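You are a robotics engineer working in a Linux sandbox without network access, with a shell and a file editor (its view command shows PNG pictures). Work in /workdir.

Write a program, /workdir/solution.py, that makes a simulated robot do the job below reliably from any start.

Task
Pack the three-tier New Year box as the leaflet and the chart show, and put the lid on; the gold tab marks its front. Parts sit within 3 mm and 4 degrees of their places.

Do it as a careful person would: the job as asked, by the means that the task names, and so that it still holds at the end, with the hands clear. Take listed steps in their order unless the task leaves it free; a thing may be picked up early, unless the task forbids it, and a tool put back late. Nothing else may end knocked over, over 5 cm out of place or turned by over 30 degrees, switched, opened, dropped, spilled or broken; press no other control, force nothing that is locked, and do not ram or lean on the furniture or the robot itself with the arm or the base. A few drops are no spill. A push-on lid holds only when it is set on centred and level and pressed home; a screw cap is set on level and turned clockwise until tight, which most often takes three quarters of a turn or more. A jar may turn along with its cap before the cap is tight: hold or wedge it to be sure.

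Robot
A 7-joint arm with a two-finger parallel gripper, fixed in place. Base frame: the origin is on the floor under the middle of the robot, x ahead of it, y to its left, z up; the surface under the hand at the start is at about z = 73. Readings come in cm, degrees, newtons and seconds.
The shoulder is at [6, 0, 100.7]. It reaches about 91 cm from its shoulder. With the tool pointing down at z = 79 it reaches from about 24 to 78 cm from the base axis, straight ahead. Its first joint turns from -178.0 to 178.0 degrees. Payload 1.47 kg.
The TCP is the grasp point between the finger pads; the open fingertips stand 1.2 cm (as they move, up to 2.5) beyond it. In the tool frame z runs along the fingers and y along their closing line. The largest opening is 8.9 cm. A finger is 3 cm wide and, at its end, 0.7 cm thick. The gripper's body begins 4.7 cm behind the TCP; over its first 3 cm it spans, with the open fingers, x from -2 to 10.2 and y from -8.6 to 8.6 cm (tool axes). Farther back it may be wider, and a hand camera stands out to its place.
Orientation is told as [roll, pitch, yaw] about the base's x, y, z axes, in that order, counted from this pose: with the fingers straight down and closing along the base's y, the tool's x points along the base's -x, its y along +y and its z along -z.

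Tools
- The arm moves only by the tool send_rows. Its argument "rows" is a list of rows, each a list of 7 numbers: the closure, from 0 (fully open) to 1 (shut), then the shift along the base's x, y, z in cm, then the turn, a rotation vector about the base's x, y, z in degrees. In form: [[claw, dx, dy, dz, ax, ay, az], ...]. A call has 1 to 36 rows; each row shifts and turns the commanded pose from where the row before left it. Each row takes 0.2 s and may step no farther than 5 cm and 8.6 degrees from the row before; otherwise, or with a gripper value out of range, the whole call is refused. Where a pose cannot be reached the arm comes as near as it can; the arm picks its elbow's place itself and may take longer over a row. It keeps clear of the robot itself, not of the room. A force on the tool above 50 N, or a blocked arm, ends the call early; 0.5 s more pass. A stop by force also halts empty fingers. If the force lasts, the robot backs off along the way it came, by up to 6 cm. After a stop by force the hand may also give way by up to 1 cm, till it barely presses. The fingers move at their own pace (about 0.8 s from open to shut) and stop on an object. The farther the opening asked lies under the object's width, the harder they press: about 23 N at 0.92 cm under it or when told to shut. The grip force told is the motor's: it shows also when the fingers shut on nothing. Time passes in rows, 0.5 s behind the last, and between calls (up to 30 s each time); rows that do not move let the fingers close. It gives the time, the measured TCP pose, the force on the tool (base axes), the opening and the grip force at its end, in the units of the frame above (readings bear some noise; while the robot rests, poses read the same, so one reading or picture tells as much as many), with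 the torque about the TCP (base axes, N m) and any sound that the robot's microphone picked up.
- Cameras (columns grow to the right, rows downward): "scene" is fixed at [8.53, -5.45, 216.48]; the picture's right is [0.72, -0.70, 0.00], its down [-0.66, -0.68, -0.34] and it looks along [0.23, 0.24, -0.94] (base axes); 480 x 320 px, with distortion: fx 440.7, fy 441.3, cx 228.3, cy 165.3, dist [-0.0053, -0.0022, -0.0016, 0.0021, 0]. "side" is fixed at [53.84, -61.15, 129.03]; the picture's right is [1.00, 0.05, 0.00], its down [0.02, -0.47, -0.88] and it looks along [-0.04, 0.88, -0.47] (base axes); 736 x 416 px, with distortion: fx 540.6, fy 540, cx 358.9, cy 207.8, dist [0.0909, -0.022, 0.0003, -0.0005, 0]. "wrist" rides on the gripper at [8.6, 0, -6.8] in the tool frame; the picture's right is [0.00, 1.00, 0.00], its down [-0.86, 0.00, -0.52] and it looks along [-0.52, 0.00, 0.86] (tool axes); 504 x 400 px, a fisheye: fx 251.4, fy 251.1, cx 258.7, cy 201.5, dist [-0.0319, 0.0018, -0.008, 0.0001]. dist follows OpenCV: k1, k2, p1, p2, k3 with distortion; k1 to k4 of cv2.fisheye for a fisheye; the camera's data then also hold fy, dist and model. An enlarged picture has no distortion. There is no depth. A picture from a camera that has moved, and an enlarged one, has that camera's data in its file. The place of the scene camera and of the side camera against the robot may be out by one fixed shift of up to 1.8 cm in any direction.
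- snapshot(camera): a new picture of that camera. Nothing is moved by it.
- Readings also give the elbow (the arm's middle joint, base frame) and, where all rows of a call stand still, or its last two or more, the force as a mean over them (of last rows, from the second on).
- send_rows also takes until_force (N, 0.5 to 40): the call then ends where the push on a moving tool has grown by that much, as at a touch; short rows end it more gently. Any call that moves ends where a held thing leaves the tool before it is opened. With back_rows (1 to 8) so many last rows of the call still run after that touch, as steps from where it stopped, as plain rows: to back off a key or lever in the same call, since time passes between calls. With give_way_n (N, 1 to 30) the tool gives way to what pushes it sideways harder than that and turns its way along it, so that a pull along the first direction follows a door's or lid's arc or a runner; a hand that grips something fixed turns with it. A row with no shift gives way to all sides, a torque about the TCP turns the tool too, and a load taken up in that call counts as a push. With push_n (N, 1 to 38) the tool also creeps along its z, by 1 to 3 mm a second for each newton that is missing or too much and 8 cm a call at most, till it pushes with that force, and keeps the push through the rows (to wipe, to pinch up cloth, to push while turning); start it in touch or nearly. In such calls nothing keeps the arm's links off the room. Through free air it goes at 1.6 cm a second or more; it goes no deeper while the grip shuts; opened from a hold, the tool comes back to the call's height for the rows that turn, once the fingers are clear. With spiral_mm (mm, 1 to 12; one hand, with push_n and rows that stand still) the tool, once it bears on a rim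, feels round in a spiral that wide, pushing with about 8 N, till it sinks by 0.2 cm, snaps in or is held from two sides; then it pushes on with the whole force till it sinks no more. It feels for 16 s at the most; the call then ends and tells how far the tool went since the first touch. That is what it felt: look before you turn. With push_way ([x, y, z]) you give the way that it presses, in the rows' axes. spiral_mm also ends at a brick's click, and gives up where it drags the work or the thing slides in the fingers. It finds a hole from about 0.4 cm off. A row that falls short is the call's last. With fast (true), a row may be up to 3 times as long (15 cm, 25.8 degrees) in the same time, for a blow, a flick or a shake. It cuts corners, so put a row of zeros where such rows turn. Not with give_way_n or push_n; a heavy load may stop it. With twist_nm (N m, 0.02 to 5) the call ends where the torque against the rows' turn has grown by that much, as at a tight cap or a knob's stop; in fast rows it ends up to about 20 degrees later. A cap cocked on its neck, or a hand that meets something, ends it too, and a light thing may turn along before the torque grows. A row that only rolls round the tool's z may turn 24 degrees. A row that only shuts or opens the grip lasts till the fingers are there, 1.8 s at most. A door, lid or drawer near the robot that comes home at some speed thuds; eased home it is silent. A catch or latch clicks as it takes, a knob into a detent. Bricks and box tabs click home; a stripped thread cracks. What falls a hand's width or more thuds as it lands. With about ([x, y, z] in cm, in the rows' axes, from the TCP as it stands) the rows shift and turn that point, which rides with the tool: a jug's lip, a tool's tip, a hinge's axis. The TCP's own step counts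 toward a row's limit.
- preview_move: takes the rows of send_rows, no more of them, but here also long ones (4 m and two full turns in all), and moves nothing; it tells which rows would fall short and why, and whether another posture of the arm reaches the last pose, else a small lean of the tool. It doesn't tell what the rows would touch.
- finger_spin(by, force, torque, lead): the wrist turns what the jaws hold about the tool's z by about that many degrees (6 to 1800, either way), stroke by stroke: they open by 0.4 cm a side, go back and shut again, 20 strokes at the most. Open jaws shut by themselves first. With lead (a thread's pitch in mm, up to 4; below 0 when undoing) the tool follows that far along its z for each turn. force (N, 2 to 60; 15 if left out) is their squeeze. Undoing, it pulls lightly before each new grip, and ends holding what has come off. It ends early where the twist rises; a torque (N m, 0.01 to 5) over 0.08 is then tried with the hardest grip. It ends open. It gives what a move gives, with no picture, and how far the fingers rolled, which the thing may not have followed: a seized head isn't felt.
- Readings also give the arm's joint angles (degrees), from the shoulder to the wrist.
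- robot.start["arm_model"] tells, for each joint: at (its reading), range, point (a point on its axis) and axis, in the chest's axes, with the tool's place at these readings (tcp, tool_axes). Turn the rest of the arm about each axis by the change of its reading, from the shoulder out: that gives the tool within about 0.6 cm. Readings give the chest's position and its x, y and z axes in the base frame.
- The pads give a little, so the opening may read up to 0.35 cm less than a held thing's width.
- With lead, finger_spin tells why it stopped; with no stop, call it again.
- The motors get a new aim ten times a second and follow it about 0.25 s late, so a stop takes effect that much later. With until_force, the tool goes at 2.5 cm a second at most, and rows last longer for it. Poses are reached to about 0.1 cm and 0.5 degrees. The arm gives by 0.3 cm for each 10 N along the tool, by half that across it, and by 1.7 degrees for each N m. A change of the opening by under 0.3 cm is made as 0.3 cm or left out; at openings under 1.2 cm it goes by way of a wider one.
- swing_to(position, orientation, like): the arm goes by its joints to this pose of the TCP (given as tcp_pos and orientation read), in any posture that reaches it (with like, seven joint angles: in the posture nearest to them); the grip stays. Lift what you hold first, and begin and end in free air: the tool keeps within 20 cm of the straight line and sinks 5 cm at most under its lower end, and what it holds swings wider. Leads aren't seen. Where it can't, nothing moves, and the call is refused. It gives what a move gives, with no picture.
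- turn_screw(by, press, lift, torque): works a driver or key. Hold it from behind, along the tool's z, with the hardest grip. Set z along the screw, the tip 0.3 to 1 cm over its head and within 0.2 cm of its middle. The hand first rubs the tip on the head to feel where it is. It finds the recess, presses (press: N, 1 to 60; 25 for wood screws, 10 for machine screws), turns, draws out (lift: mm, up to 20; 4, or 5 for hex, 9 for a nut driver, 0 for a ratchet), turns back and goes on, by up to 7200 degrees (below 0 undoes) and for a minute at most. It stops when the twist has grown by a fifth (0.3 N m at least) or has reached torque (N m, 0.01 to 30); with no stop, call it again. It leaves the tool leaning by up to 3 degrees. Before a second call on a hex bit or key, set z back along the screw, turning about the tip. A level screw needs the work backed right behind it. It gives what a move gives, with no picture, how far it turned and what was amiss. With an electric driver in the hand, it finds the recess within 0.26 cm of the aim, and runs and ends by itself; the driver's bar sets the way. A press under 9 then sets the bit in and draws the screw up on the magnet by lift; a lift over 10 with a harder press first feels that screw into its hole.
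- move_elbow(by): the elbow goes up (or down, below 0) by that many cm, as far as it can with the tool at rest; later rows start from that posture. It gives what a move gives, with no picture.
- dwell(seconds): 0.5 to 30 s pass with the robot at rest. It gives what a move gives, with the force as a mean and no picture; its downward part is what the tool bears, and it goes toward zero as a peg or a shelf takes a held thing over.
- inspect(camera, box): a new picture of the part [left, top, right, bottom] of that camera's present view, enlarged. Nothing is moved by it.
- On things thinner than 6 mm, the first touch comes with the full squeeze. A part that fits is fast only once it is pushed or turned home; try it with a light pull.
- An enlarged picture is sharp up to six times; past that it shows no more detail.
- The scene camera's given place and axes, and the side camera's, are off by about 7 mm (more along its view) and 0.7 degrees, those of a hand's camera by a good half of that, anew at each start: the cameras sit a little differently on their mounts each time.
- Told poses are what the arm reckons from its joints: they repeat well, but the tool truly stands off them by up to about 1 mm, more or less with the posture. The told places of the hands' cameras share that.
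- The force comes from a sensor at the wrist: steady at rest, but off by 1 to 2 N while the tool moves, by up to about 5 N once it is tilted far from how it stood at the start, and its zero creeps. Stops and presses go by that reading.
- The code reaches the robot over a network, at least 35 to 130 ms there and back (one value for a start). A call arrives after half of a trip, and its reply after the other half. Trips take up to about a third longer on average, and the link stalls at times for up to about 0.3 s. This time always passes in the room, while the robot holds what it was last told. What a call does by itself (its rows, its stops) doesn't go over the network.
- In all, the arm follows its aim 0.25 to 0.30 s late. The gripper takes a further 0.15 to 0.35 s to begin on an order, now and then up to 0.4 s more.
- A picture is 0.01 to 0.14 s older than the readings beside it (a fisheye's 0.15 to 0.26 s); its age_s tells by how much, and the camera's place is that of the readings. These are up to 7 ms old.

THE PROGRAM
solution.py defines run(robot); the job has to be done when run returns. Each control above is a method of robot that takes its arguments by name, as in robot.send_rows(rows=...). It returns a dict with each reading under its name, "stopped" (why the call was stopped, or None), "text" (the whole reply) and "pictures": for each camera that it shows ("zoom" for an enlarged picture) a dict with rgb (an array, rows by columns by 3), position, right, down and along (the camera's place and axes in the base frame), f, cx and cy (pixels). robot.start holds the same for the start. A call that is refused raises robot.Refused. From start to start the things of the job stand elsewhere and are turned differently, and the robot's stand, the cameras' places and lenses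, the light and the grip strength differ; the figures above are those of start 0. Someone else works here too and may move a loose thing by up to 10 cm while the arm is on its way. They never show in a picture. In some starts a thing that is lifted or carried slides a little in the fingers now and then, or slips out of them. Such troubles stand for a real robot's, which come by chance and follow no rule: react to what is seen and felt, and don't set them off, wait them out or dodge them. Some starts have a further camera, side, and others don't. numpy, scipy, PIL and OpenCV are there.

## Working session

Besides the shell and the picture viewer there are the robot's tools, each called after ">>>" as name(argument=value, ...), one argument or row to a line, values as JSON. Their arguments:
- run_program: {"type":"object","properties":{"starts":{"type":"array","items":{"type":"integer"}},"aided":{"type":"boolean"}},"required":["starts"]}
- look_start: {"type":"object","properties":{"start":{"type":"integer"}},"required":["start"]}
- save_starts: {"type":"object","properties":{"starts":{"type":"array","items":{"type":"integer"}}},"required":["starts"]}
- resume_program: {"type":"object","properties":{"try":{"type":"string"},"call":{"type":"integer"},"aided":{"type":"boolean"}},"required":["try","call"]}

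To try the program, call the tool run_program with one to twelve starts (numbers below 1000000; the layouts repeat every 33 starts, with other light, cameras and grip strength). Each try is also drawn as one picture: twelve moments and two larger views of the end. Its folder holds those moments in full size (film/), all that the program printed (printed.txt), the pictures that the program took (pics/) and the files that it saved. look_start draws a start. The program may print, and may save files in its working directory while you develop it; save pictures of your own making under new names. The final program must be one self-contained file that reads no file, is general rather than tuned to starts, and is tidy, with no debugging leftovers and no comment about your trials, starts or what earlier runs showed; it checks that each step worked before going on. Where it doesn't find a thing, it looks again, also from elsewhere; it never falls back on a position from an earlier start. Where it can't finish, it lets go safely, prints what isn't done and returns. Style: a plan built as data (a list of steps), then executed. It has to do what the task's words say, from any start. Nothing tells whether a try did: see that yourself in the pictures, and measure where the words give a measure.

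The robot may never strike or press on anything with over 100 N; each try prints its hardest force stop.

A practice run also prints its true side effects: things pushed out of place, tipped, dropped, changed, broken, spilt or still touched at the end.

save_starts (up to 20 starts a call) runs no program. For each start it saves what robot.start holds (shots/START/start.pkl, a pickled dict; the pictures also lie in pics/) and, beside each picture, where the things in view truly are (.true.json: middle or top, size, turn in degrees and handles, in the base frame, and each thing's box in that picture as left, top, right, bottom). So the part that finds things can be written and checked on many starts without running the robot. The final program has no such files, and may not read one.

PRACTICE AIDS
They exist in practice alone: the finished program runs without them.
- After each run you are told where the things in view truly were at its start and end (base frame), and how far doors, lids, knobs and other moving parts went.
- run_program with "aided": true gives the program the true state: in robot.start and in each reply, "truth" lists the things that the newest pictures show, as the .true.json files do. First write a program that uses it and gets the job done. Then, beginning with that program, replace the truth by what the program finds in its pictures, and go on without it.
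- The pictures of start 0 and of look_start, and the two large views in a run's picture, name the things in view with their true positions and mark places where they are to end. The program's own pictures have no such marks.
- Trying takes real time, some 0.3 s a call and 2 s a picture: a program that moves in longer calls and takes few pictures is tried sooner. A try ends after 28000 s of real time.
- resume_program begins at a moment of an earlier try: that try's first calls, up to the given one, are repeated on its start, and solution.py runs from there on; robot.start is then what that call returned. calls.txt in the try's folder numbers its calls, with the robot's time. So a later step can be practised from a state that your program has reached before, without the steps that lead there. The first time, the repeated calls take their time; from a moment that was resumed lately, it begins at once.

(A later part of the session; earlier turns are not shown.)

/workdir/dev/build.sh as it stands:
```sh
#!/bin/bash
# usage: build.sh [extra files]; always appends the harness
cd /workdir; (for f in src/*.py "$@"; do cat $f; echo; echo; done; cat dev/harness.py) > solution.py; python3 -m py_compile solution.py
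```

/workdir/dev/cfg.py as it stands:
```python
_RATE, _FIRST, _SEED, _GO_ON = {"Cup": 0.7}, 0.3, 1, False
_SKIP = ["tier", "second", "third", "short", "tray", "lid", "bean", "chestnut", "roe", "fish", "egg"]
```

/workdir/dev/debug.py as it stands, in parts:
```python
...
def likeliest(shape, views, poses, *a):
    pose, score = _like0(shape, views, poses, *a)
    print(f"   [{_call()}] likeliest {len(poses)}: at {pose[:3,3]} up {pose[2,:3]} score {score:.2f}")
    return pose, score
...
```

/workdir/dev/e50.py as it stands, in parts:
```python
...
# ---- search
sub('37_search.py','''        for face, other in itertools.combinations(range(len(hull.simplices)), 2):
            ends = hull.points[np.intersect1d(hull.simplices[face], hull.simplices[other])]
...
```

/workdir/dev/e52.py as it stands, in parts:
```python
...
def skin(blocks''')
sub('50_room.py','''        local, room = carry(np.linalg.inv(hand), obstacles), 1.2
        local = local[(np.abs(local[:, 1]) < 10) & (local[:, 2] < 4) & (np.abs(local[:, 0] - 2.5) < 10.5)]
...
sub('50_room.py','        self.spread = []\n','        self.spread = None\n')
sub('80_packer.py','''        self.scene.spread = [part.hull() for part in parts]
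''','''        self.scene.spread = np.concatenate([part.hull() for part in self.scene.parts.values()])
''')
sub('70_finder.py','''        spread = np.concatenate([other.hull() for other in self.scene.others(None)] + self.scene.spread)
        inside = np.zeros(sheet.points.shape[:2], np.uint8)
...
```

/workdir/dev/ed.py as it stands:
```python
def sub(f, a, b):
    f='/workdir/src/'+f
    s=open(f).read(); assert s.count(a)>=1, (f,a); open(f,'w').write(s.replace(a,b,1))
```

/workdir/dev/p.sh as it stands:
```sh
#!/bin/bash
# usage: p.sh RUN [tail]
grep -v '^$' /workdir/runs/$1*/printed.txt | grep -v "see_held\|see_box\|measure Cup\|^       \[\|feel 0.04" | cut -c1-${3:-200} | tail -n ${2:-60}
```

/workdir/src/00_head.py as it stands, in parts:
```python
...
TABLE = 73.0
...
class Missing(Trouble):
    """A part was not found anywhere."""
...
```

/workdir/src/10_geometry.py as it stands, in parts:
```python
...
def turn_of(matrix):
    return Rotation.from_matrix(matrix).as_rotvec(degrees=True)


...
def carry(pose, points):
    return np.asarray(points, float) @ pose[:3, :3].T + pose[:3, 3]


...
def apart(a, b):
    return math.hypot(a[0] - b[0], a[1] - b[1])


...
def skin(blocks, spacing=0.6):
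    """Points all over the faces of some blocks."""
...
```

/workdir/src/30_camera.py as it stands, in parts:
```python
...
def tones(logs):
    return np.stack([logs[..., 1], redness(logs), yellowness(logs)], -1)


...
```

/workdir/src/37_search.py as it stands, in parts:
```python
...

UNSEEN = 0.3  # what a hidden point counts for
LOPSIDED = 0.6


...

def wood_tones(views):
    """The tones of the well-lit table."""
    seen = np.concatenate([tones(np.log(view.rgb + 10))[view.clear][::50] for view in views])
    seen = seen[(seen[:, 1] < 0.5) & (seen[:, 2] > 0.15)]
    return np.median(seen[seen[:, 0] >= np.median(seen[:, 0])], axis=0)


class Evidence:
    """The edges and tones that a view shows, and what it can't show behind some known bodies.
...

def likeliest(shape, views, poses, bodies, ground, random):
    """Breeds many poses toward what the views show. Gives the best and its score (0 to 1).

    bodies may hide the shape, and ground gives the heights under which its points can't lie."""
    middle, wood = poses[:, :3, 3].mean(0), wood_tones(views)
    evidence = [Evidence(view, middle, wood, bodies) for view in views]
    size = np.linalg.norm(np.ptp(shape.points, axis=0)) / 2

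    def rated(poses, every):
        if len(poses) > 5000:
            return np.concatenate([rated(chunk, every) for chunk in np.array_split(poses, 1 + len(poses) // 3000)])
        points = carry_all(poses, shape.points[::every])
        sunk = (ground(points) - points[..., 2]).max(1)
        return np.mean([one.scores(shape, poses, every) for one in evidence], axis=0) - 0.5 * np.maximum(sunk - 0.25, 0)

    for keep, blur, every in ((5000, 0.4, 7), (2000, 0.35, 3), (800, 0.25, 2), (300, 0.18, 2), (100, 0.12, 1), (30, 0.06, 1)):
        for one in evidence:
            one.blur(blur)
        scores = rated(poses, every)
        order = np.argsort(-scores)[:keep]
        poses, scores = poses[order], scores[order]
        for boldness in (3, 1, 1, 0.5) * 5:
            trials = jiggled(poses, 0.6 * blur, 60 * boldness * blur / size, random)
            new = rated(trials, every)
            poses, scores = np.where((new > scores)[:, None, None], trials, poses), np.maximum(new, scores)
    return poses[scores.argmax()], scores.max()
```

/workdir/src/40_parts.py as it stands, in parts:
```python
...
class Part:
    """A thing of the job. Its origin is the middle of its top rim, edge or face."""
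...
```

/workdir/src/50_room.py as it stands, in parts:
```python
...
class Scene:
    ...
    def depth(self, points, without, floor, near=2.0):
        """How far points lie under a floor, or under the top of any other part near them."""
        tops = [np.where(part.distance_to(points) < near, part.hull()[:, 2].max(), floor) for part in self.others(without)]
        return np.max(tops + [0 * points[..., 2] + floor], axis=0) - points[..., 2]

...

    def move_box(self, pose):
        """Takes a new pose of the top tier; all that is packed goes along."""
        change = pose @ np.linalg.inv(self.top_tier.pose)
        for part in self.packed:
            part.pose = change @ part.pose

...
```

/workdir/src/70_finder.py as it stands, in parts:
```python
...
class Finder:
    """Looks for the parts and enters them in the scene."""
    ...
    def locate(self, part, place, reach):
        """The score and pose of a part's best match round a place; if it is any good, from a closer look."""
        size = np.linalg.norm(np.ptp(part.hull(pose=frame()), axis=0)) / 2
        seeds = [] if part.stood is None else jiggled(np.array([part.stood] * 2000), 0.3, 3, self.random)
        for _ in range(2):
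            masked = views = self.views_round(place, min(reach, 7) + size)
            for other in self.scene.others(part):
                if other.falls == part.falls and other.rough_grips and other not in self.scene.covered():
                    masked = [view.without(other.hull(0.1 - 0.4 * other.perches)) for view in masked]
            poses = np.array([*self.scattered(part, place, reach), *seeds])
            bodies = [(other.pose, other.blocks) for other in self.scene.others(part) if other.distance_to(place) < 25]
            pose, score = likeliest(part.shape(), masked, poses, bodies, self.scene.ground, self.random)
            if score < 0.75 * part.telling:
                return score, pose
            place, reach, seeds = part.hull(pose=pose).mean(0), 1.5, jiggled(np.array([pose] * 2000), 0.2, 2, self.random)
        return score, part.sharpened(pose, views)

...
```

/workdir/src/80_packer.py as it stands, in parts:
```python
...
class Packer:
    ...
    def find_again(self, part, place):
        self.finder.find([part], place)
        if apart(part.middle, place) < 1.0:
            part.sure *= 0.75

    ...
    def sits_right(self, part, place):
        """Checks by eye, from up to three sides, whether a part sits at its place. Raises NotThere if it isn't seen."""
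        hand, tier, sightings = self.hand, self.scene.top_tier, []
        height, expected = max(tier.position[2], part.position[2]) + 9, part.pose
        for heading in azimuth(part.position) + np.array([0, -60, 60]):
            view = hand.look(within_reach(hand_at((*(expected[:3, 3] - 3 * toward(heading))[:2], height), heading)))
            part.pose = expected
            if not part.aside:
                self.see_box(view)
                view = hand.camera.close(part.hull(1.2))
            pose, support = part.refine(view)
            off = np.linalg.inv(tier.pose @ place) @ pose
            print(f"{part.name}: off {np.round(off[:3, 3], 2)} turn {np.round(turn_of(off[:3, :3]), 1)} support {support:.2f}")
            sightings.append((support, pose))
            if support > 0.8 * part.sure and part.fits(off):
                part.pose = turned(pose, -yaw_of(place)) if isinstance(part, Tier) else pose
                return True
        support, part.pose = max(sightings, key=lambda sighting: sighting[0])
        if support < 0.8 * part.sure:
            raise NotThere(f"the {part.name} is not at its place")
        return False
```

```bash
cd /workdir/dev; cat ed.py; cat > /tmp/e.py <<'E'
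from ed import sub
sub('37_search.py','''UNSEEN = 0.3  # what a hidden point counts for
LOPSIDED = 0.6
''','''UNSEEN = 0.3    # what a hidden point counts for
LOPSIDED = 0.6  # what is taken off where only one side of an outline shows
''')
sub('37_search.py','''def wood_tones(views):
    """The tones of the well-lit table."""
    seen = np.concatenate([tones(np.log(view.rgb + 10))[view.clear][::50] for view in views])
''','''def wood_tones(view):
    """The tones of the well-lit table in a wide picture."""
    seen = tones(np.log(view.rgb + 10))[view.clear]
''')
sub('37_search.py','def likeliest(shape, views, poses, bodies, ground, random):','def likeliest(shape, views, poses, wood, bodies, ground, random):')
sub('37_search.py','''    middle, wood = poses[:, :3, 3].mean(0), wood_tones(views)
    evidence = [Evidence(view, middle, wood, bodies) for view in views]
''','''    evidence = [Evidence(view, poses[:, :3, 3].mean(0), wood, bodies) for view in views]
''')
sub('70_finder.py','''        for _ in range(2):
            masked = views''','''        wood = wood_tones(min(self.views, key=lambda view: apart(view.eye, place)))
        for _ in range(2):
            masked = views''')
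sub('70_finder.py','''masked, poses, bodies, self.scene.ground, self.random)
            if score < 0.75 * part.telling:
                return score, pose
''','''masked, poses, wood, bodies, self.scene.ground, self.random)
            if score < 0.75 * part.telling or not self.scene.bears(part, pose):
                return 0.0, pose
''')
sub('50_room.py','''    def move_box(self, pose):''','''    def bears(self, part, pose):
        """Whether there is anything for a part to lie on at a pose: the table, the board or another part."""
        return self.depth(carry(pose, skin(part.blocks)), part, TABLE + 1.0, 0.5).max() > -0.8

    def move_box(self, pose):''')
sub('80_packer.py','part.sure *= 0.75','part.sure = 0.75 * type(part).sure')
sub('80_packer.py','''            print(f"{part.name}: off {np.round(off[:3, 3], 2)} turn {np.round(turn_of(off[:3, :3]), 1)} support {support:.2f}")
''','')
E
PYTHONPATH=. python3 /tmp/e.py
cat >> debug.py <<'E'
_fits0 = Part.fits
def _fits(self, off):
    r = _fits0(self, off); print(f"{self.name}: off {off[:3, 3]} turn {turn_of(off[:3, :3]).round(1)}", "" if r else "MISFIT"); return r
Part.fits = _fits
E
sed -i 's/F.views_round=lambda \*a: d\[.views.\]; sc.packed/F.views_round=lambda *a: d["views"]; F.views=d["views"]; sc.packed/' t46.py
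echo '_RESUME = ("027_start39", 350, 2)' > res.py; cd ..; dev/build.sh dev/debug.py dev/cfg.py dev/inject.py dev/res.py dev/state.py
```

```text
def sub(f, a, b):
    f='/workdir/src/'+f
    s=open(f).read(); assert s.count(a)>=1, (f,a); open(f,'w').write(s.replace(a,b,1))
```

>>> resume_program(
  try="027_start39",
  call=350,
  aided=true,
)

```text
start 39: the program ran to its end; ended at 944 s after 123 calls; force stops 0; side effects: none; picture: runs/028_start39/film.png
truly, at the start (base frame, cm): footed bottom tier middle [41.1, 34.4, 76.5], turned -144.0 degrees; lacquer tier middle [16.7, 42.8, 75.9], turned -49.0 degrees; lacquer tier middle [31.8, 55.0, 75.9], turned -51.0 degrees; lacquer lid middle [17.6, 69.0, 74.6], turned -51.0 degrees; long divider middle [8.0, 61.5, 75.6], turned -50.0 degrees; long divider middle [5.7, 59.6, 75.6], turned -50.0 degrees; long divider middle [3.4, 57.7, 75.6], turned -50.0 degrees; long divider middle [1.2, 55.7, 75.6], turned -50.0 degrees; long divider middle [-1.1, 53.8, 75.6], turned -50.0 degrees; short divider middle [-3.5, 52.0, 75.6], turned -50.0 degrees; taro cup middle [63.5, 5.7, 75.8], turned 21.0 degrees; carrot cup middle [57.9, 40.1, 74.8], turned -177.0 degrees; lotus root cup middle [73.8, 13.2, 75.8], turned -41.0 degrees; kelp roll cup middle [84.1, 7.2, 74.8], turned -58.0 degrees; black bean cup middle [72.2, 31.1, 74.8], turned -142.0 degrees; chestnut cup middle [50.4, 46.3, 74.8], turned -27.0 degrees
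truly, at the end (base frame, cm): footed bottom tier middle [37.5, 29.6, 76.5], turned -146.0 degrees; lacquer tier middle [16.7, 42.8, 75.9], turned -49.0 degrees; lacquer tier middle [31.8, 55.0, 75.9], turned -51.0 degrees; lacquer lid middle [17.6, 69.0, 74.6], turned -51.0 degrees; long divider middle [37.7, 29.3, 76.9], turned -146.0 degrees; long divider middle [5.7, 59.6, 75.6], turned -50.0 degrees; long divider middle [3.4, 57.7, 75.6], turned -50.0 degrees; long divider middle [37.7, 29.3, 76.9], turned -56.0 degrees; long divider middle [-1.1, 53.8, 75.6], turned -50.0 degrees; short divider middle [-3.5, 52.0, 75.6], turned -50.0 degrees; taro cup middle [42.9, 28.4, 76.9], turned 100.0 degrees; carrot cup middle [36.7, 24.2, 76.9], turned -128.0 degrees; lotus root cup middle [38.7, 34.6, 76.9], turned 122.0 degrees; kelp roll cup middle [32.5, 30.3, 76.9], turned -160.0 degrees; black bean cup middle [72.2, 31.1, 74.8], turned -142.0 degrees; chestnut cup middle [50.4, 46.3, 74.8], turned -27.0 degrees
```

```bash
cd /workdir; dev/p.sh 028 70 190
```

```text
   [0] STATE step bottom tier: kelp roll
   [26] likeliest 206000: at [38.32 29.17 79.85] up [-0. -0. -1.] score 0.47
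   [32] likeliest 27500: at [38.35 29.11 79.9 ] up [-0.01 -0.01 -1.  ] score 0.50
   [32] LOCATED kelp roll middle [38.31 29.14 80.78] up [-0.  0. -1.] score 0.50 truth ([38.3, 29.2, 80.5], 180)
done: load
   [32] STATE step bottom tier: kelp roll
   [32] NEXT kelp roll of 432 ways: width 4.55 open 7.0 pick [37.48 28.42 82.2 ] up [ 0.77 -0.   -0.64] -> place [57.21 12.   76.81] up [-0.5   0.   -0.87] part up [ 0.98  0.   -0.17]
   [34] retrace Cup kelp roll: at [38.22 29.06 80.02] yaw -139.2 tilt 0.0 d [ 0.13 -0.   -0.07] sup 0.96
   [34] refine Cup kelp roll: at [38.22 29.06 80.02] yaw -139.2 tilt 0.0 d [ 0.13 -0.   -0.07] sup 0.96
   [36] lower f4.0: 0.06 over; side [ 0.07 -0.04] [0.13 0.   0.06] F [0.4, -0.1, -0.9] roll 1 
   [40] lower f3.0: 1.62 over; side [-0.87 -0.06] [-0.13  0.1  -0.23] F [-0.8, -0.3, -0.3] roll 13 STOP
   [68] likeliest 206000: at [55.4  12.08 76.22] up [ 0.96  0.28 -0.04] score 0.57
   [74] likeliest 27500: at [55.33 12.06 76.34] up [-0.98 -0.18 -0.01] score 0.56
   [74] LOCATED kelp roll middle [56.14 12.03 76.42] up [ 1.  0. -0.] score 0.56 truth ([56.1, 12.1, 76.3], 90)
   [74] NEXT kelp roll of 93 ways: width 4.55 open 7.0 pick [55.07 12.02 77.52] up [ 0.64 -0.   -0.77] -> place [56.62 12.   76.92] up [-0.47  0.   -0.88] part up [0.37 0.   0.93]
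   [76] retrace Cup kelp roll: at [55.24 12.01 76.37] yaw -169.4 tilt 90.0 d [-0.05 -0.    0.08] sup 0.77
   [76] refine Cup kelp roll: at [55.24 12.01 76.37] yaw -169.4 tilt 90.0 d [-0.05 -0.    0.08] sup 0.77
   [78] lower f4.0: 0.06 over; side [ 0.1  -0.04] [-0.12 -0.1  -0.09] F [0.4, 0.0, -0.7] roll 13 
   [82] lower f3.0: 1.42 over; side [-0.62  0.02] [ 0.25 -0.2  -0.06] F [-0.2, -0.4, -0.2] roll 13 STOP
   [96] refine Cup kelp roll: at [56.94 11.95 76.62] yaw 15.0 tilt 0.0 d [-0.07 -0.05 -0.14] sup 0.74
   [98] lower f4.0: 0.08 over; side [-0.05  0.02] [-0.1 -0.   0.2] F [0.2, -0.2, -0.7] roll -2 
   [104] lower f3.0: 0.48 over; side [-0.01 -0.  ] [-0.    0.1   0.19] F [-0.2, -0.1, -0.5] roll -31 STOP
   [109] refine Cup kelp roll: at [32.53 30.19 77.76] yaw 79.3 tilt 0.0 d [ 0.   -0.02  0.01] sup 0.77
kelp roll: off [-0.02 -0.03  0.01] turn [ 0.   0.  -0.1] 
done: bottom tier: kelp roll
   [109] STATE step bottom tier: check
   [112] refine Cup taro: at [42.88 28.23 77.76] yaw 79.3 tilt 0.0 d [ 0.01 -0.04  0.04] sup 0.88
taro: off [-0.04  0.01  0.01] turn [ 0.   0.  -0.1] 
   [115] refine Cup carrot: at [36.73 24.03 77.72] yaw 79.4 tilt 0.0 d [-0.06  0.02 -0.  ] sup 0.85
carrot: off [ 0.04 -0.01 -0.03] turn [0.  0.  0.1] 
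   [118] refine Cup lotus root: at [38.68 34.47 77.67] yaw 79.4 tilt 0.0 d [ 0.08 -0.04 -0.01] sup 0.85
lotus root: off [ 0.01  0.02 -0.08] turn [0.  0.  0.1] 
   [121] refine Cup kelp roll: at [32.51 30.17 77.76] yaw 79.3 tilt 0.0 d [-0.07  0.05 -0.01] sup 0.78
kelp roll: off [-0.03 -0.02  0.01] turn [ 0.  0. -0.] 
done: bottom tier: check
real time 211 s, cpu 65 s, 124 calls
```

```bash
cd /workdir; cat >> dev/debug.py <<'E'
_loc1, _LOCS = Finder.locate, [0, 0]
def _loc2(self, part, place, reach):
    r = _loc1(self, part, place, reach); _LOCS[0] = 0 if r[0] > part.telling else _LOCS[0] + 1; _LOCS[1] += 1
    if _LOCS[0] > 14 or _LOCS[1] > 60: raise Missing("DEV CAP on searches")
    return r
Finder.locate = _loc2
E
dev/build.sh dev/debug.py dev/state.py
```

```text
(no output)
```

>>> run_program(
  starts=[66,67,68,70,71,72,73,74,75,76],
  aided=true,
)

```text
start 66: the program ran to its end; ended at 1145 s after 574 calls; force stops 0; side effects: none; picture: runs/029_start66/film.png
truly, at the start (base frame, cm): footed bottom tier middle [45.3, 32.3, 76.5], turned 129.0 degrees; lacquer tier middle [24.7, 42.2, 75.9], turned -49.0 degrees; lacquer tier middle [41.5, 57.5, 75.9], turned -44.0 degrees; lacquer lid middle [28.1, 74.2, 74.6], turned -29.0 degrees; long divider middle [17.4, 59.7, 75.6], turned -49.0 degrees; long divider middle [15.2, 57.7, 75.6], turned -49.0 degrees; long divider middle [12.9, 55.7, 75.6], turned -49.0 degrees; long divider middle [10.7, 53.7, 75.6], turned -49.0 degrees; long divider middle [8.4, 51.7, 75.6], turned -49.0 degrees; short divider middle [6.0, 49.9, 75.6], turned -49.0 degrees; taro cup middle [82.1, 7.2, 75.8], turned -40.0 degrees; carrot cup middle [74.9, 15.1, 75.8], turned -50.0 degrees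; lotus root cup middle [40.8, 11.1, 74.8], turned 72.0 degrees; kelp roll cup middle [79.7, 0.5, 75.4], turned 147.0 degrees; black bean cup middle [33.3, 22.6, 74.8], turned -164.0 degrees; chestnut cup middle [71.0, 33.3, 74.8], turned 170.0 degrees
truly, at the end (base frame, cm): footed bottom tier middle [45.3, 32.3, 76.5], turned 129.0 degrees; lacquer tier middle [45.0, 32.1, 82.3], turned -51.0 degrees; lacquer tier middle [45.0, 32.2, 87.5], turned -51.0 degrees; lacquer lid middle [45.0, 32.2, 91.4], turned -52.0 degrees; long divider middle [45.0, 32.0, 76.9], turned -51.0 degrees; long divider middle [45.0, 32.2, 82.1], turned -52.0 degrees; long divider middle [45.0, 32.3, 87.3], turned -51.0 degrees; long divider middle [45.0, 32.1, 76.9], turned -141.0 degrees; long divider middle [45.0, 32.1, 82.1], turned -141.0 degrees; short divider middle [47.5, 34.3, 87.3], turned -142.0 degrees; taro cup middle [44.6, 26.7, 76.9], turned -107.0 degrees; carrot cup middle [39.7, 32.8, 76.9], turned 19.0 degrees; lotus root cup middle [50.3, 31.4, 76.9], turned 50.0 degrees; kelp roll cup middle [45.5, 37.5, 76.9], turned -116.0 degrees; black bean cup middle [44.5, 26.8, 82.1], turned 9.0 degrees; chestnut cup middle [39.8, 32.9, 82.1], turned -166.0 degrees

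start 67: the program ran to its end; ended at 968 s after 498 calls; force stops 0; side effects: none; picture: runs/029_start67/film.png
truly, at the start (base frame, cm): footed bottom tier middle [51.4, 0.8, 76.5], turned -86.0 degrees; lacquer tier middle [41.7, 21.0, 75.9], turned -80.0 degrees; lacquer tier middle [63.7, 23.5, 75.9], turned 167.0 degrees; lacquer lid middle [62.1, 49.1, 74.6], turned 116.0 degrees; long divider middle [48.9, 41.6, 75.6], turned -90.0 degrees; long divider middle [45.9, 41.6, 75.6], turned -90.0 degrees; long divider middle [42.9, 41.6, 75.6], turned -90.0 degrees; long divider middle [39.9, 41.6, 75.6], turned -90.0 degrees; long divider middle [36.9, 41.5, 75.6], turned -90.0 degrees; short divider middle [33.9, 41.7, 75.6], turned -90.0 degrees; taro cup middle [36.4, -36.6, 74.8], turned 2.0 degrees; carrot cup middle [73.3, -23.3, 74.8], turned 3.0 degrees; lotus root cup middle [52.1, -15.6, 75.8], turned 16.0 degrees; kelp roll cup middle [60.4, -43.8, 75.8], turned 40.0 degrees; black bean cup middle [34.1, -17.4, 74.8], turned 35.0 degrees; chestnut cup middle [36.5, -1.6, 74.8], turned 79.0 degrees
truly, at the end (base frame, cm): footed bottom tier middle [51.5, 0.7, 76.5], turned -86.0 degrees; lacquer tier middle [51.8, 0.6, 87.5], turned -86.0 degrees; lacquer tier middle [51.9, 0.7, 82.3], turned -176.0 degrees; lacquer lid middle [51.9, 0.7, 91.4], turned 94.0 degrees; long divider middle [51.8, 0.7, 76.9], turned 94.0 degrees; long divider middle [51.9, 0.7, 82.1], turned 94.0 degrees; long divider middle [51.9, 0.7, 87.3], turned 94.0 degrees; long divider middle [51.9, 0.7, 76.9], turned -176.0 degrees; long divider middle [51.9, 0.7, 82.1], turned -176.0 degrees; short divider middle [48.7, 0.5, 87.3], turned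 4.0 degrees; taro cup middle [55.5, 4.7, 76.9], turned 96.0 degrees; carrot cup middle [55.9, -2.8, 76.9], turned 22.0 degrees; lotus root cup middle [47.9, 4.4, 76.9], turned 80.0 degrees; kelp roll cup middle [48.5, -3.2, 76.9], turned 43.0 degrees; black bean cup middle [55.5, 4.7, 82.1], turned 114.0 degrees; chestnut cup middle [55.9, -2.9, 82.1], turned 173.0 degrees

start 68: the program ran to its end; ended at 1100 s after 542 calls; force stops 0; side effects: none; picture: runs/029_start68/film.png
truly, at the start (base frame, cm): footed bottom tier middle [44.4, 39.6, 76.5], turned -45.0 degrees; lacquer tier middle [22.1, 44.8, 75.9], turned -45.0 degrees; lacquer tier middle [38.0, 59.9, 75.9], turned -44.0 degrees; lacquer lid middle [22.4, 73.7, 74.6], turned -39.0 degrees; long divider middle [14.2, 62.9, 75.6], turned -48.0 degrees; long divider middle [11.9, 60.9, 75.6], turned -48.0 degrees; long divider middle [9.7, 58.9, 75.6], turned -48.0 degrees; long divider middle [7.4, 56.9, 75.6], turned -48.0 degrees; long divider middle [5.2, 54.9, 75.6], turned -48.0 degrees; short divider middle [2.8, 53.1, 75.6], turned -48.0 degrees; taro cup middle [84.3, 24.0, 74.8], turned -25.0 degrees; carrot cup middle [62.8, 45.4, 74.8], turned 20.0 degrees; lotus root cup middle [69.6, 26.3, 75.8], turned 138.0 degrees; kelp roll cup middle [62.0, 21.3, 75.8], turned -179.0 degrees; black bean cup middle [37.9, 23.8, 74.8], turned -123.0 degrees; chestnut cup middle [45.7, 12.2, 74.8], turned -163.0 degrees
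truly, at the end (base frame, cm): footed bottom tier middle [44.4, 39.7, 76.5], turned -45.0 degrees; lacquer tier middle [44.6, 40.0, 82.3], turned -45.0 degrees; lacquer tier middle [44.5, 40.0, 87.5], turned -45.0 degrees; lacquer lid middle [44.6, 40.0, 91.4], turned -45.0 degrees; long divider middle [44.7, 39.9, 76.9], turned -45.0 degrees; long divider middle [44.6, 40.0, 82.1], turned -45.0 degrees; long divider middle [44.5, 40.0, 87.3], turned -45.0 degrees; long divider middle [44.6, 39.9, 76.9], turned -135.0 degrees; long divider middle [44.6, 40.0, 82.1], turned -135.0 degrees; short divider middle [42.3, 37.7, 87.3], turned 45.0 degrees; taro cup middle [44.6, 45.2, 76.9], turned 20.0 degrees; carrot cup middle [50.2, 40.0, 76.9], turned 5.0 degrees; lotus root cup middle [39.4, 40.0, 76.9], turned -146.0 degrees; kelp roll cup middle [44.8, 34.6, 76.9], turned 166.0 degrees; black bean cup middle [44.6, 45.4, 82.1], turned -49.0 degrees; chestnut cup middle [50.0, 40.0, 82.1], turned -178.0 degrees

start 70: the program ran to its end; ended at 1070 s after 525 calls; force stops 0; side effects: none; picture: runs/029_start70/film.png
truly, at the start (base frame, cm): footed bottom tier middle [55.0, 5.7, 76.5], turned -88.0 degrees; lacquer tier middle [40.9, 25.7, 75.9], turned -5.0 degrees; lacquer tier middle [62.7, 25.5, 75.9], turned -11.0 degrees; lacquer lid middle [62.9, 48.9, 74.6], turned -84.0 degrees; long divider middle [49.9, 43.4, 75.6], turned -88.0 degrees; long divider middle [46.9, 43.3, 75.6], turned -88.0 degrees; long divider middle [43.9, 43.2, 75.6], turned -88.0 degrees; long divider middle [40.9, 43.1, 75.6], turned -88.0 degrees; long divider middle [37.9, 43.0, 75.6], turned -88.0 degrees; short divider middle [34.9,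 43.1, 75.6], turned -88.0 degrees; taro cup middle [63.1, -33.9, 75.8], turned -42.0 degrees; carrot cup middle [38.9, 0.0, 74.8], turned -22.0 degrees; lotus root cup middle [51.2, -16.0, 75.8], turned 82.0 degrees; kelp roll cup middle [35.3, -34.4, 74.8], turned -100.0 degrees; black bean cup middle [51.1, -7.7, 75.8], turned -6.0 degrees; chestnut cup middle [69.7, 4.6, 74.8], turned 109.0 degrees
truly, at the end (base frame, cm): footed bottom tier middle [55.0, 5.7, 76.5], turned -88.0 degrees; lacquer tier middle [55.4, 5.8, 82.3], turned 2.0 degrees; lacquer tier middle [55.4, 5.9, 87.5], turned 2.0 degrees; lacquer lid middle [55.4, 5.9, 91.4], turned -88.0 degrees; long divider middle [55.4, 5.7, 76.9], turned -88.0 degrees; long divider middle [55.4, 5.8, 82.1], turned -88.0 degrees; long divider middle [55.4, 5.9, 87.3], turned -88.0 degrees; long divider middle [55.3, 5.7, 76.9], turned -178.0 degrees; long divider middle [55.4, 5.9, 82.1], turned -178.0 degrees; short divider middle [52.3, 5.7, 87.3], turned 2.0 degrees; taro cup middle [59.0, 9.7, 76.9], turned 35.0 degrees; carrot cup middle [59.3, 2.1, 76.9], turned 25.0 degrees; lotus root cup middle [51.6, 9.4, 76.9], turned 144.0 degrees; kelp roll cup middle [51.8, 1.9, 76.9], turned -8.0 degrees; black bean cup middle [59.1, 9.7, 82.1], turned 127.0 degrees; chestnut cup middle [59.4, 2.3, 82.1], turned 155.0 degrees

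start 71: the program ran to its end; ended at 1092 s after 534 calls; force stops 0; side effects: none; picture: runs/029_start71/film.png
truly, at the start (base frame, cm): footed bottom tier middle [50.9, 1.8, 76.5], turned -84.0 degrees; lacquer tier middle [42.3, 21.0, 75.9], turned -90.0 degrees; lacquer tier middle [60.7, 21.2, 75.9], turned -88.0 degrees; lacquer lid middle [60.4, 39.4, 74.6], turned -90.0 degrees; long divider middle [49.0, 39.6, 75.6], turned -84.0 degrees; long divider middle [46.0, 39.3, 75.6], turned -84.0 degrees; long divider middle [43.0, 39.0, 75.6], turned -84.0 degrees; long divider middle [40.1, 38.6, 75.6], turned -84.0 degrees; long divider middle [37.1, 38.3, 75.6], turned -84.0 degrees; short divider middle [34.1, 38.2, 75.6], turned -84.0 degrees; taro cup middle [57.9, -39.8, 75.8], turned -110.0 degrees; carrot cup middle [64.3, -15.3, 75.8], turned 78.0 degrees; lotus root cup middle [38.4, -43.6, 75.4], turned -41.0 degrees; kelp roll cup middle [70.4, -22.3, 74.8], turned 177.0 degrees; black bean cup middle [56.0, -18.3, 75.8], turned -149.0 degrees; chestnut cup middle [70.3, -1.8, 74.8], turned -176.0 degrees
truly, at the end (base frame, cm): footed bottom tier middle [50.9, 1.7, 76.5], turned -84.0 degrees; lacquer tier middle [51.3, 1.7, 82.3], turned -84.0 degrees; lacquer tier middle [51.3, 1.6, 87.5], turned -84.0 degrees; lacquer lid middle [51.3, 1.7, 91.4], turned -85.0 degrees; long divider middle [51.3, 1.7, 76.9], turned 96.0 degrees; long divider middle [51.3, 1.7, 82.1], turned 96.0 degrees; long divider middle [51.3, 1.6, 87.3], turned 96.0 degrees; long divider middle [51.4, 1.7, 76.9], turned -174.0 degrees; long divider middle [51.3, 1.7, 82.1], turned -174.0 degrees; short divider middle [48.2, 1.3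, 87.3], turned 6.0 degrees; taro cup middle [54.6, 5.8, 76.9], turned -29.0 degrees; carrot cup middle [55.4, -1.6, 76.9], turned 54.0 degrees; lotus root cup middle [47.2, 5.1, 76.9], turned 13.0 degrees; kelp roll cup middle [48.1, -2.4, 76.9], turned -162.0 degrees; black bean cup middle [54.7, 5.8, 82.1], turned -83.0 degrees; chestnut cup middle [55.5, -1.7, 82.1], turned 145.0 degrees

start 72: the program ran to its end; ended at 1131 s after 554 calls; force stops 0; side effects: none; picture: runs/029_start72/film.png
truly, at the start (base frame, cm): footed bottom tier middle [41.1, 34.4, 76.5], turned -144.0 degrees; lacquer tier middle [16.7, 42.8, 75.9], turned -49.0 degrees; lacquer tier middle [31.8, 55.0, 75.9], turned -51.0 degrees; lacquer lid middle [17.6, 69.0, 74.6], turned -51.0 degrees; long divider middle [8.0, 61.5, 75.6], turned -50.0 degrees; long divider middle [5.7, 59.6, 75.6], turned -50.0 degrees; long divider middle [3.4, 57.7, 75.6], turned -50.0 degrees; long divider middle [1.1, 55.7, 75.6], turned -50.0 degrees; long divider middle [-1.1, 53.8, 75.6], turned -50.0 degrees; short divider middle [-3.6, 52.0, 75.6], turned -50.0 degrees; taro cup middle [63.5, 5.7, 75.8], turned 21.0 degrees; carrot cup middle [57.8, 40.1, 74.8], turned -177.0 degrees; lotus root cup middle [73.8, 13.2, 75.8], turned -41.0 degrees; kelp roll cup middle [84.1, 7.2, 74.8], turned -58.0 degrees; black bean cup middle [72.2, 31.1, 74.8], turned -142.0 degrees; chestnut cup middle [50.3, 46.3, 74.8], turned -27.0 degrees
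truly, at the end (base frame, cm): footed bottom tier middle [41.1, 34.4, 76.5], turned -144.0 degrees; lacquer tier middle [41.4, 34.2, 82.3], turned -54.0 degrees; lacquer tier middle [41.4, 34.3, 87.5], turned -54.0 degrees; lacquer lid middle [41.4, 34.4, 91.4], turned -54.0 degrees; long divider middle [41.3, 34.1, 76.9], turned -144.0 degrees; long divider middle [41.4, 34.2, 82.1], turned -144.0 degrees; long divider middle [41.4, 34.3, 87.3], turned -144.0 degrees; long divider middle [41.4, 34.1, 76.9], turned -54.0 degrees; long divider middle [41.4, 34.2, 82.1], turned -54.0 degrees; short divider middle [39.5, 36.9, 87.3], turned -54.0 degrees; taro cup middle [46.7, 33.3, 76.9], turned 102.0 degrees; carrot cup middle [40.6, 28.9, 76.9], turned -126.0 degrees; lotus root cup middle [42.3, 39.5, 76.9], turned 25.0 degrees; kelp roll cup middle [36.1, 35.0, 76.9], turned 8.0 degrees; black bean cup middle [46.7, 33.5, 82.1], turned -106.0 degrees; chestnut cup middle [40.6, 29.0, 82.1], turned 40.0 degrees

start 73: the program ran to its end; ended at 1016 s after 509 calls; force stops 0; side effects: none; picture: runs/029_start73/film.png
truly, at the start (base frame, cm): footed bottom tier middle [37.7, 15.5, 76.5], turned 105.0 degrees; lacquer tier middle [36.2, 37.8, 75.9], turned -91.0 degrees; lacquer tier middle [55.8, 36.0, 75.9], turned -90.0 degrees; lacquer lid middle [58.1, 54.8, 74.6], turned 91.0 degrees; long divider middle [45.8, 55.1, 75.6], turned -91.0 degrees; long divider middle [42.8, 55.2, 75.6], turned -91.0 degrees; long divider middle [39.8, 55.2, 75.6], turned -91.0 degrees; long divider middle [36.8, 55.3, 75.6], turned -91.0 degrees; long divider middle [33.8, 55.4, 75.6], turned -91.0 degrees; short divider middle [30.8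, 55.6, 75.6], turned -91.0 degrees; taro cup middle [47.9, -39.5, 74.8], turned 83.0 degrees; carrot cup middle [61.6, -12.5, 75.4], turned -67.0 degrees; lotus root cup middle [46.1, -26.5, 75.8], turned 8.0 degrees; kelp roll cup middle [62.7, 0.9, 74.8], turned 178.0 degrees; black bean cup middle [35.7, -8.0, 75.8], turned -38.0 degrees; chestnut cup middle [57.9, 12.5, 74.8], turned 165.0 degrees
truly, at the end (base frame, cm): footed bottom tier middle [37.7, 15.5, 76.5], turned 105.0 degrees; lacquer tier middle [37.4, 15.5, 82.3], turned -165.0 degrees; lacquer tier middle [37.4, 15.6, 87.5], turned -75.0 degrees; lacquer lid middle [37.5, 15.6, 91.4], turned 105.0 degrees; long divider middle [37.3, 15.4, 76.9], turned -75.0 degrees; long divider middle [37.4, 15.6, 82.1], turned -75.0 degrees; long divider middle [37.4, 15.6, 87.3], turned -75.0 degrees; long divider middle [37.2, 15.4, 76.9], turned -165.0 degrees; long divider middle [37.4, 15.6, 82.1], turned -165.0 degrees; short divider middle [40.5, 16.5, 87.3], turned -165.0 degrees; taro cup middle [34.7, 10.9, 76.9], turned -173.0 degrees; carrot cup middle [32.8, 18.1, 76.9], turned 9.0 degrees; lotus root cup middle [41.9, 12.8, 76.9], turned 97.0 degrees; kelp roll cup middle [40.1, 20.1, 76.9], turned -122.0 degrees; black bean cup middle [34.8, 11.0, 82.1], turned 36.0 degrees; chestnut cup middle [32.8, 18.2, 82.1], turned -150.0 degrees

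start 74: the program ran to its end; ended at 1119 s after 546 calls; force stops 0; side effects: none; picture: runs/029_start74/film.png
truly, at the start (base frame, cm): footed bottom tier middle [46.4, 32.2, 76.5], turned -49.0 degrees; lacquer tier middle [20.4, 36.9, 75.9], turned -49.0 degrees; lacquer tier middle [34.7, 48.7, 75.9], turned -130.0 degrees; lacquer lid middle [23.4, 67.1, 74.6], turned 37.0 degrees; long divider middle [13.1, 58.9, 75.6], turned -45.0 degrees; long divider middle [11.0, 56.8, 75.6], turned -45.0 degrees; long divider middle [8.8, 54.7, 75.6], turned -45.0 degrees; long divider middle [6.7, 52.6, 75.6], turned -45.0 degrees; long divider middle [4.6, 50.5, 75.6], turned -45.0 degrees; short divider middle [2.3, 48.5, 75.6], turned -45.0 degrees; taro cup middle [89.3, 5.0, 74.8], turned -91.0 degrees; carrot cup middle [72.1, 14.5, 75.8], turned -45.0 degrees; lotus root cup middle [29.8, 26.8, 74.8], turned 133.0 degrees; kelp roll cup middle [51.5, -2.2, 74.8], turned -178.0 degrees; black bean cup middle [51.0, 10.7, 75.8], turned 31.0 degrees; chestnut cup middle [67.4, 5.6, 75.8], turned -107.0 degrees
truly, at the end (base frame, cm): footed bottom tier middle [46.4, 32.2, 76.5], turned -49.0 degrees; lacquer tier middle [46.8, 32.3, 87.5], turned -49.0 degrees; lacquer tier middle [46.8, 32.4, 82.3], turned -139.0 degrees; lacquer lid middle [46.8, 32.3, 91.4], turned 41.0 degrees; long divider middle [46.7, 32.5, 76.9], turned 131.0 degrees; long divider middle [46.8, 32.4, 82.1], turned 131.0 degrees; long divider middle [46.8, 32.3, 87.3], turned 131.0 degrees; long divider middle [46.7, 32.4, 76.9], turned -139.0 degrees; long divider middle [46.8, 32.4, 82.1], turned -139.0 degrees; short divider middle [44.4, 30.3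, 87.3], turned 41.0 degrees; taro cup middle [47.1, 37.8, 76.9], turned -20.0 degrees; carrot cup middle [52.1, 32.0, 76.9], turned -64.0 degrees; lotus root cup middle [41.4, 32.9, 76.9], turned -126.0 degrees; kelp roll cup middle [46.5, 27.1, 76.9], turned 178.0 degrees; black bean cup middle [47.1, 37.8, 82.1], turned 102.0 degrees; chestnut cup middle [52.2, 31.9, 82.1], turned -111.0 degrees

start 75: the program ran to its end; ended at 1005 s after 495 calls; force stops 0; side effects: none; picture: runs/029_start75/film.png
truly, at the start (base frame, cm): footed bottom tier middle [49.7, 0.8, 76.5], turned -175.0 degrees; lacquer tier middle [35.9, 22.6, 75.9], turned -92.0 degrees; lacquer tier middle [55.0, 21.2, 75.9], turned -88.0 degrees; lacquer lid middle [57.3, 39.2, 74.6], turned -86.0 degrees; long divider middle [43.8, 41.2, 75.6], turned -86.0 degrees; long divider middle [40.8, 41.0, 75.6], turned -86.0 degrees; long divider middle [37.8, 40.8, 75.6], turned -86.0 degrees; long divider middle [34.8, 40.6, 75.6], turned -86.0 degrees; long divider middle [31.8, 40.3, 75.6], turned -86.0 degrees; short divider middle [28.8, 40.3, 75.6], turned -86.0 degrees; taro cup middle [29.7, -28.8, 74.8], turned -135.0 degrees; carrot cup middle [64.6, -7.6, 74.8], turned -92.0 degrees; lotus root cup middle [33.8, -2.9, 74.8], turned 34.0 degrees; kelp roll cup middle [58.6, -22.0, 75.8], turned 70.0 degrees; black bean cup middle [30.1, -12.6, 74.8], turned -8.0 degrees; chestnut cup middle [47.1, -32.8, 75.8], turned 33.0 degrees
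truly, at the end (base frame, cm): footed bottom tier middle [49.8, 0.7, 76.5], turned -175.0 degrees; lacquer tier middle [49.9, 0.4, 82.3], turned -85.0 degrees; lacquer tier middle [49.9, 0.4, 87.5], turned -85.0 degrees; lacquer lid middle [49.9, 0.4, 91.4], turned -85.0 degrees; long divider middle [49.9, 0.3, 76.9], turned -175.0 degrees; long divider middle [49.9, 0.3, 82.1], turned -175.0 degrees; long divider middle [49.9, 0.4, 87.3], turned -175.0 degrees; long divider middle [49.8, 0.4, 76.9], turned 95.0 degrees; long divider middle [49.9, 0.4, 82.1], turned 95.0 degrees; short divider middle [49.6, 3.6, 87.3], turned -85.0 degrees; taro cup middle [54.0, -3.1, 76.9], turned -130.0 degrees; carrot cup middle [46.5, -3.8, 76.9], turned -87.0 degrees; lotus root cup middle [53.3, 4.4, 76.9], turned 84.0 degrees; kelp roll cup middle [45.8, 3.8, 76.9], turned 151.0 degrees; black bean cup middle [54.0, -3.1, 82.1], turned -18.0 degrees; chestnut cup middle [46.6, -3.8, 82.1], turned 38.0 degrees

start 76: the program ran to its end; ended at 1226 s after 568 calls; force stops 0; side effects: none; picture: runs/029_start76/film.png
truly, at the start (base frame, cm): footed bottom tier middle [42.0, 37.8, 76.5], turned -44.0 degrees; lacquer tier middle [21.0, 47.5, 75.9], turned -46.0 degrees; lacquer tier middle [36.8, 59.8, 75.9], turned -53.0 degrees; lacquer lid middle [23.2, 74.9, 74.6], turned -51.0 degrees; long divider middle [12.7, 64.0, 75.6], turned -42.0 degrees; long divider middle [10.6, 61.8, 75.6], turned -42.0 degrees; long divider middle [8.6, 59.6, 75.6], turned -42.0 degrees; long divider middle [6.6, 57.4, 75.6], turned -42.0 degrees; long divider middle [4.6, 55.1, 75.6], turned -42.0 degrees; short divider middle [2.4, 53.0, 75.6],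 turned -42.0 degrees; taro cup middle [60.3, 43.5, 74.8], turned 123.0 degrees; carrot cup middle [36.8, 21.1, 74.8], turned -89.0 degrees; lotus root cup middle [49.7, 51.8, 74.8], turned -167.0 degrees; kelp roll cup middle [83.9, 5.5, 74.8], turned -16.0 degrees; black bean cup middle [69.3, -2.7, 75.3], turned 2.0 degrees; chestnut cup middle [51.4, 4.4, 74.8], turned -178.0 degrees
truly, at the end (base frame, cm): footed bottom tier middle [41.9, 37.8, 76.5], turned -44.0 degrees; lacquer tier middle [42.2, 38.2, 82.3], turned -44.0 degrees; lacquer tier middle [42.3, 38.2, 87.5], turned -44.0 degrees; lacquer lid middle [23.2, 74.9, 74.6], turned -51.0 degrees; long divider middle [12.7, 64.1, 75.6], turned -42.0 degrees; long divider middle [42.2, 38.3, 82.1], turned -44.0 degrees; long divider middle [42.3, 38.1, 76.9], turned -44.0 degrees; long divider middle [42.2, 38.1, 76.9], turned -134.0 degrees; long divider middle [42.2, 38.2, 82.1], turned -134.0 degrees; short divider middle [2.4, 53.1, 75.6], turned -42.0 degrees; taro cup middle [42.2, 43.4, 76.9], turned 169.0 degrees; carrot cup middle [47.7, 38.2, 76.9], turned -120.0 degrees; lotus root cup middle [37.0, 38.1, 76.9], turned -166.0 degrees; kelp roll cup middle [42.4, 32.8, 76.9], turned -15.0 degrees; black bean cup middle [42.3, 43.6, 82.1], turned 122.0 degrees; chestnut cup middle [47.7, 38.3, 82.1], turned -177.0 degrees
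```

```bash
cd /workdir; for r in runs/029_*; do echo "== $r"; grep -v '^$' $r/printed.txt | grep -v '^   \|^done\|: off' | cut -c1-200; grep -h "MISFIT\|LOCATED\|DRAG\|NUDGE\|stopped" $r/printed.txt | cut -c1-200; done
```

```text
== runs/029_start66
taro: the taro is not where it was
real time 1154 s, cpu 66 s, 575 calls
== runs/029_start67
salmon roe: the salmon roe is not where it was
real time 988 s, cpu 47 s, 499 calls
prawn tray: off [0.06 0.46 0.06] turn [-0.  -0.   0.1] MISFIT
prawn tray: off [0.04 0.47 0.05] turn [-0.  -0.   0.1] MISFIT
== runs/029_start68
real time 1073 s, cpu 61 s, 543 calls
== runs/029_start70
real time 1065 s, cpu 56 s, 526 calls
== runs/029_start71
short divider: the short divider slipped out of the fingers
real time 1100 s, cpu 63 s, 535 calls
   [416] send_rows stopped: stopped in row 11: the held thing left the tool; the commanded pose is now the measured one at [43.14, 17.77, 90.47] F [0.8, 0.5, -0.7] M [-0.08, 0.12, -0.02]
   [432] LOCATED short divider middle [40.39 22.87 74.73] up [ 0. -0.  1.] score 0.71 truth ([40.4, 22.8, 74.8], 180)
== runs/029_start72
top tier: the top tier is not where it was
real time 1109 s, cpu 61 s, 555 calls
== runs/029_start73
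real time 1012 s, cpu 47 s, 510 calls
== runs/029_start74
egg roll: the egg roll is not where it was
real time 1093 s, cpu 57 s, 547 calls
== runs/029_start75
real time 1014 s, cpu 44 s, 496 calls
== runs/029_start76
first lower divider: the first lower divider slipped out of the fingers
Stopped: there is no room to grip the third lower divider. Not done: top tier: divider from left to right; top tier: short divider in the front half; top tier: prawns; top tier: fish cake; top tier: e
real time 1269 s, cpu 228 s, 569 calls
   [85] send_rows stopped: stopped in row 6: the held thing left the tool; the commanded pose is now the measured one at [13.77, 63.11, 82.99] F [0.0, 0.5, 0.5] M [-0.06, 0.0, 0.0]
   [101] LOCATED first lower divider middle [13.13 64.01 76.64] up [ 0.08 -0.29  0.96] score 0.32 truth ([12.7, 64.1, 75.6], 0)
   [119] LOCATED first lower divider middle [12.8  64.   76.93] up [-0.17 -0.2   0.96] score 0.32 truth ([12.7, 64.1, 75.6], 0)
   [155] LOCATED first lower divider middle [15.62 52.56 79.77] up [-0.13 -0.23 -0.96] score 0.37 truth ([8.6, 59.6, 75.6], 0)
   [212] LOCATED first lower divider middle [39.52 78.65 74.55] up [-0.01 -0.33  0.95] score 0.45 truth ([12.7, 64.1, 75.6], 0)
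   [242] DRAG first lower divider None 0 s
   [566] DRAG third lower divider None 0 s
```

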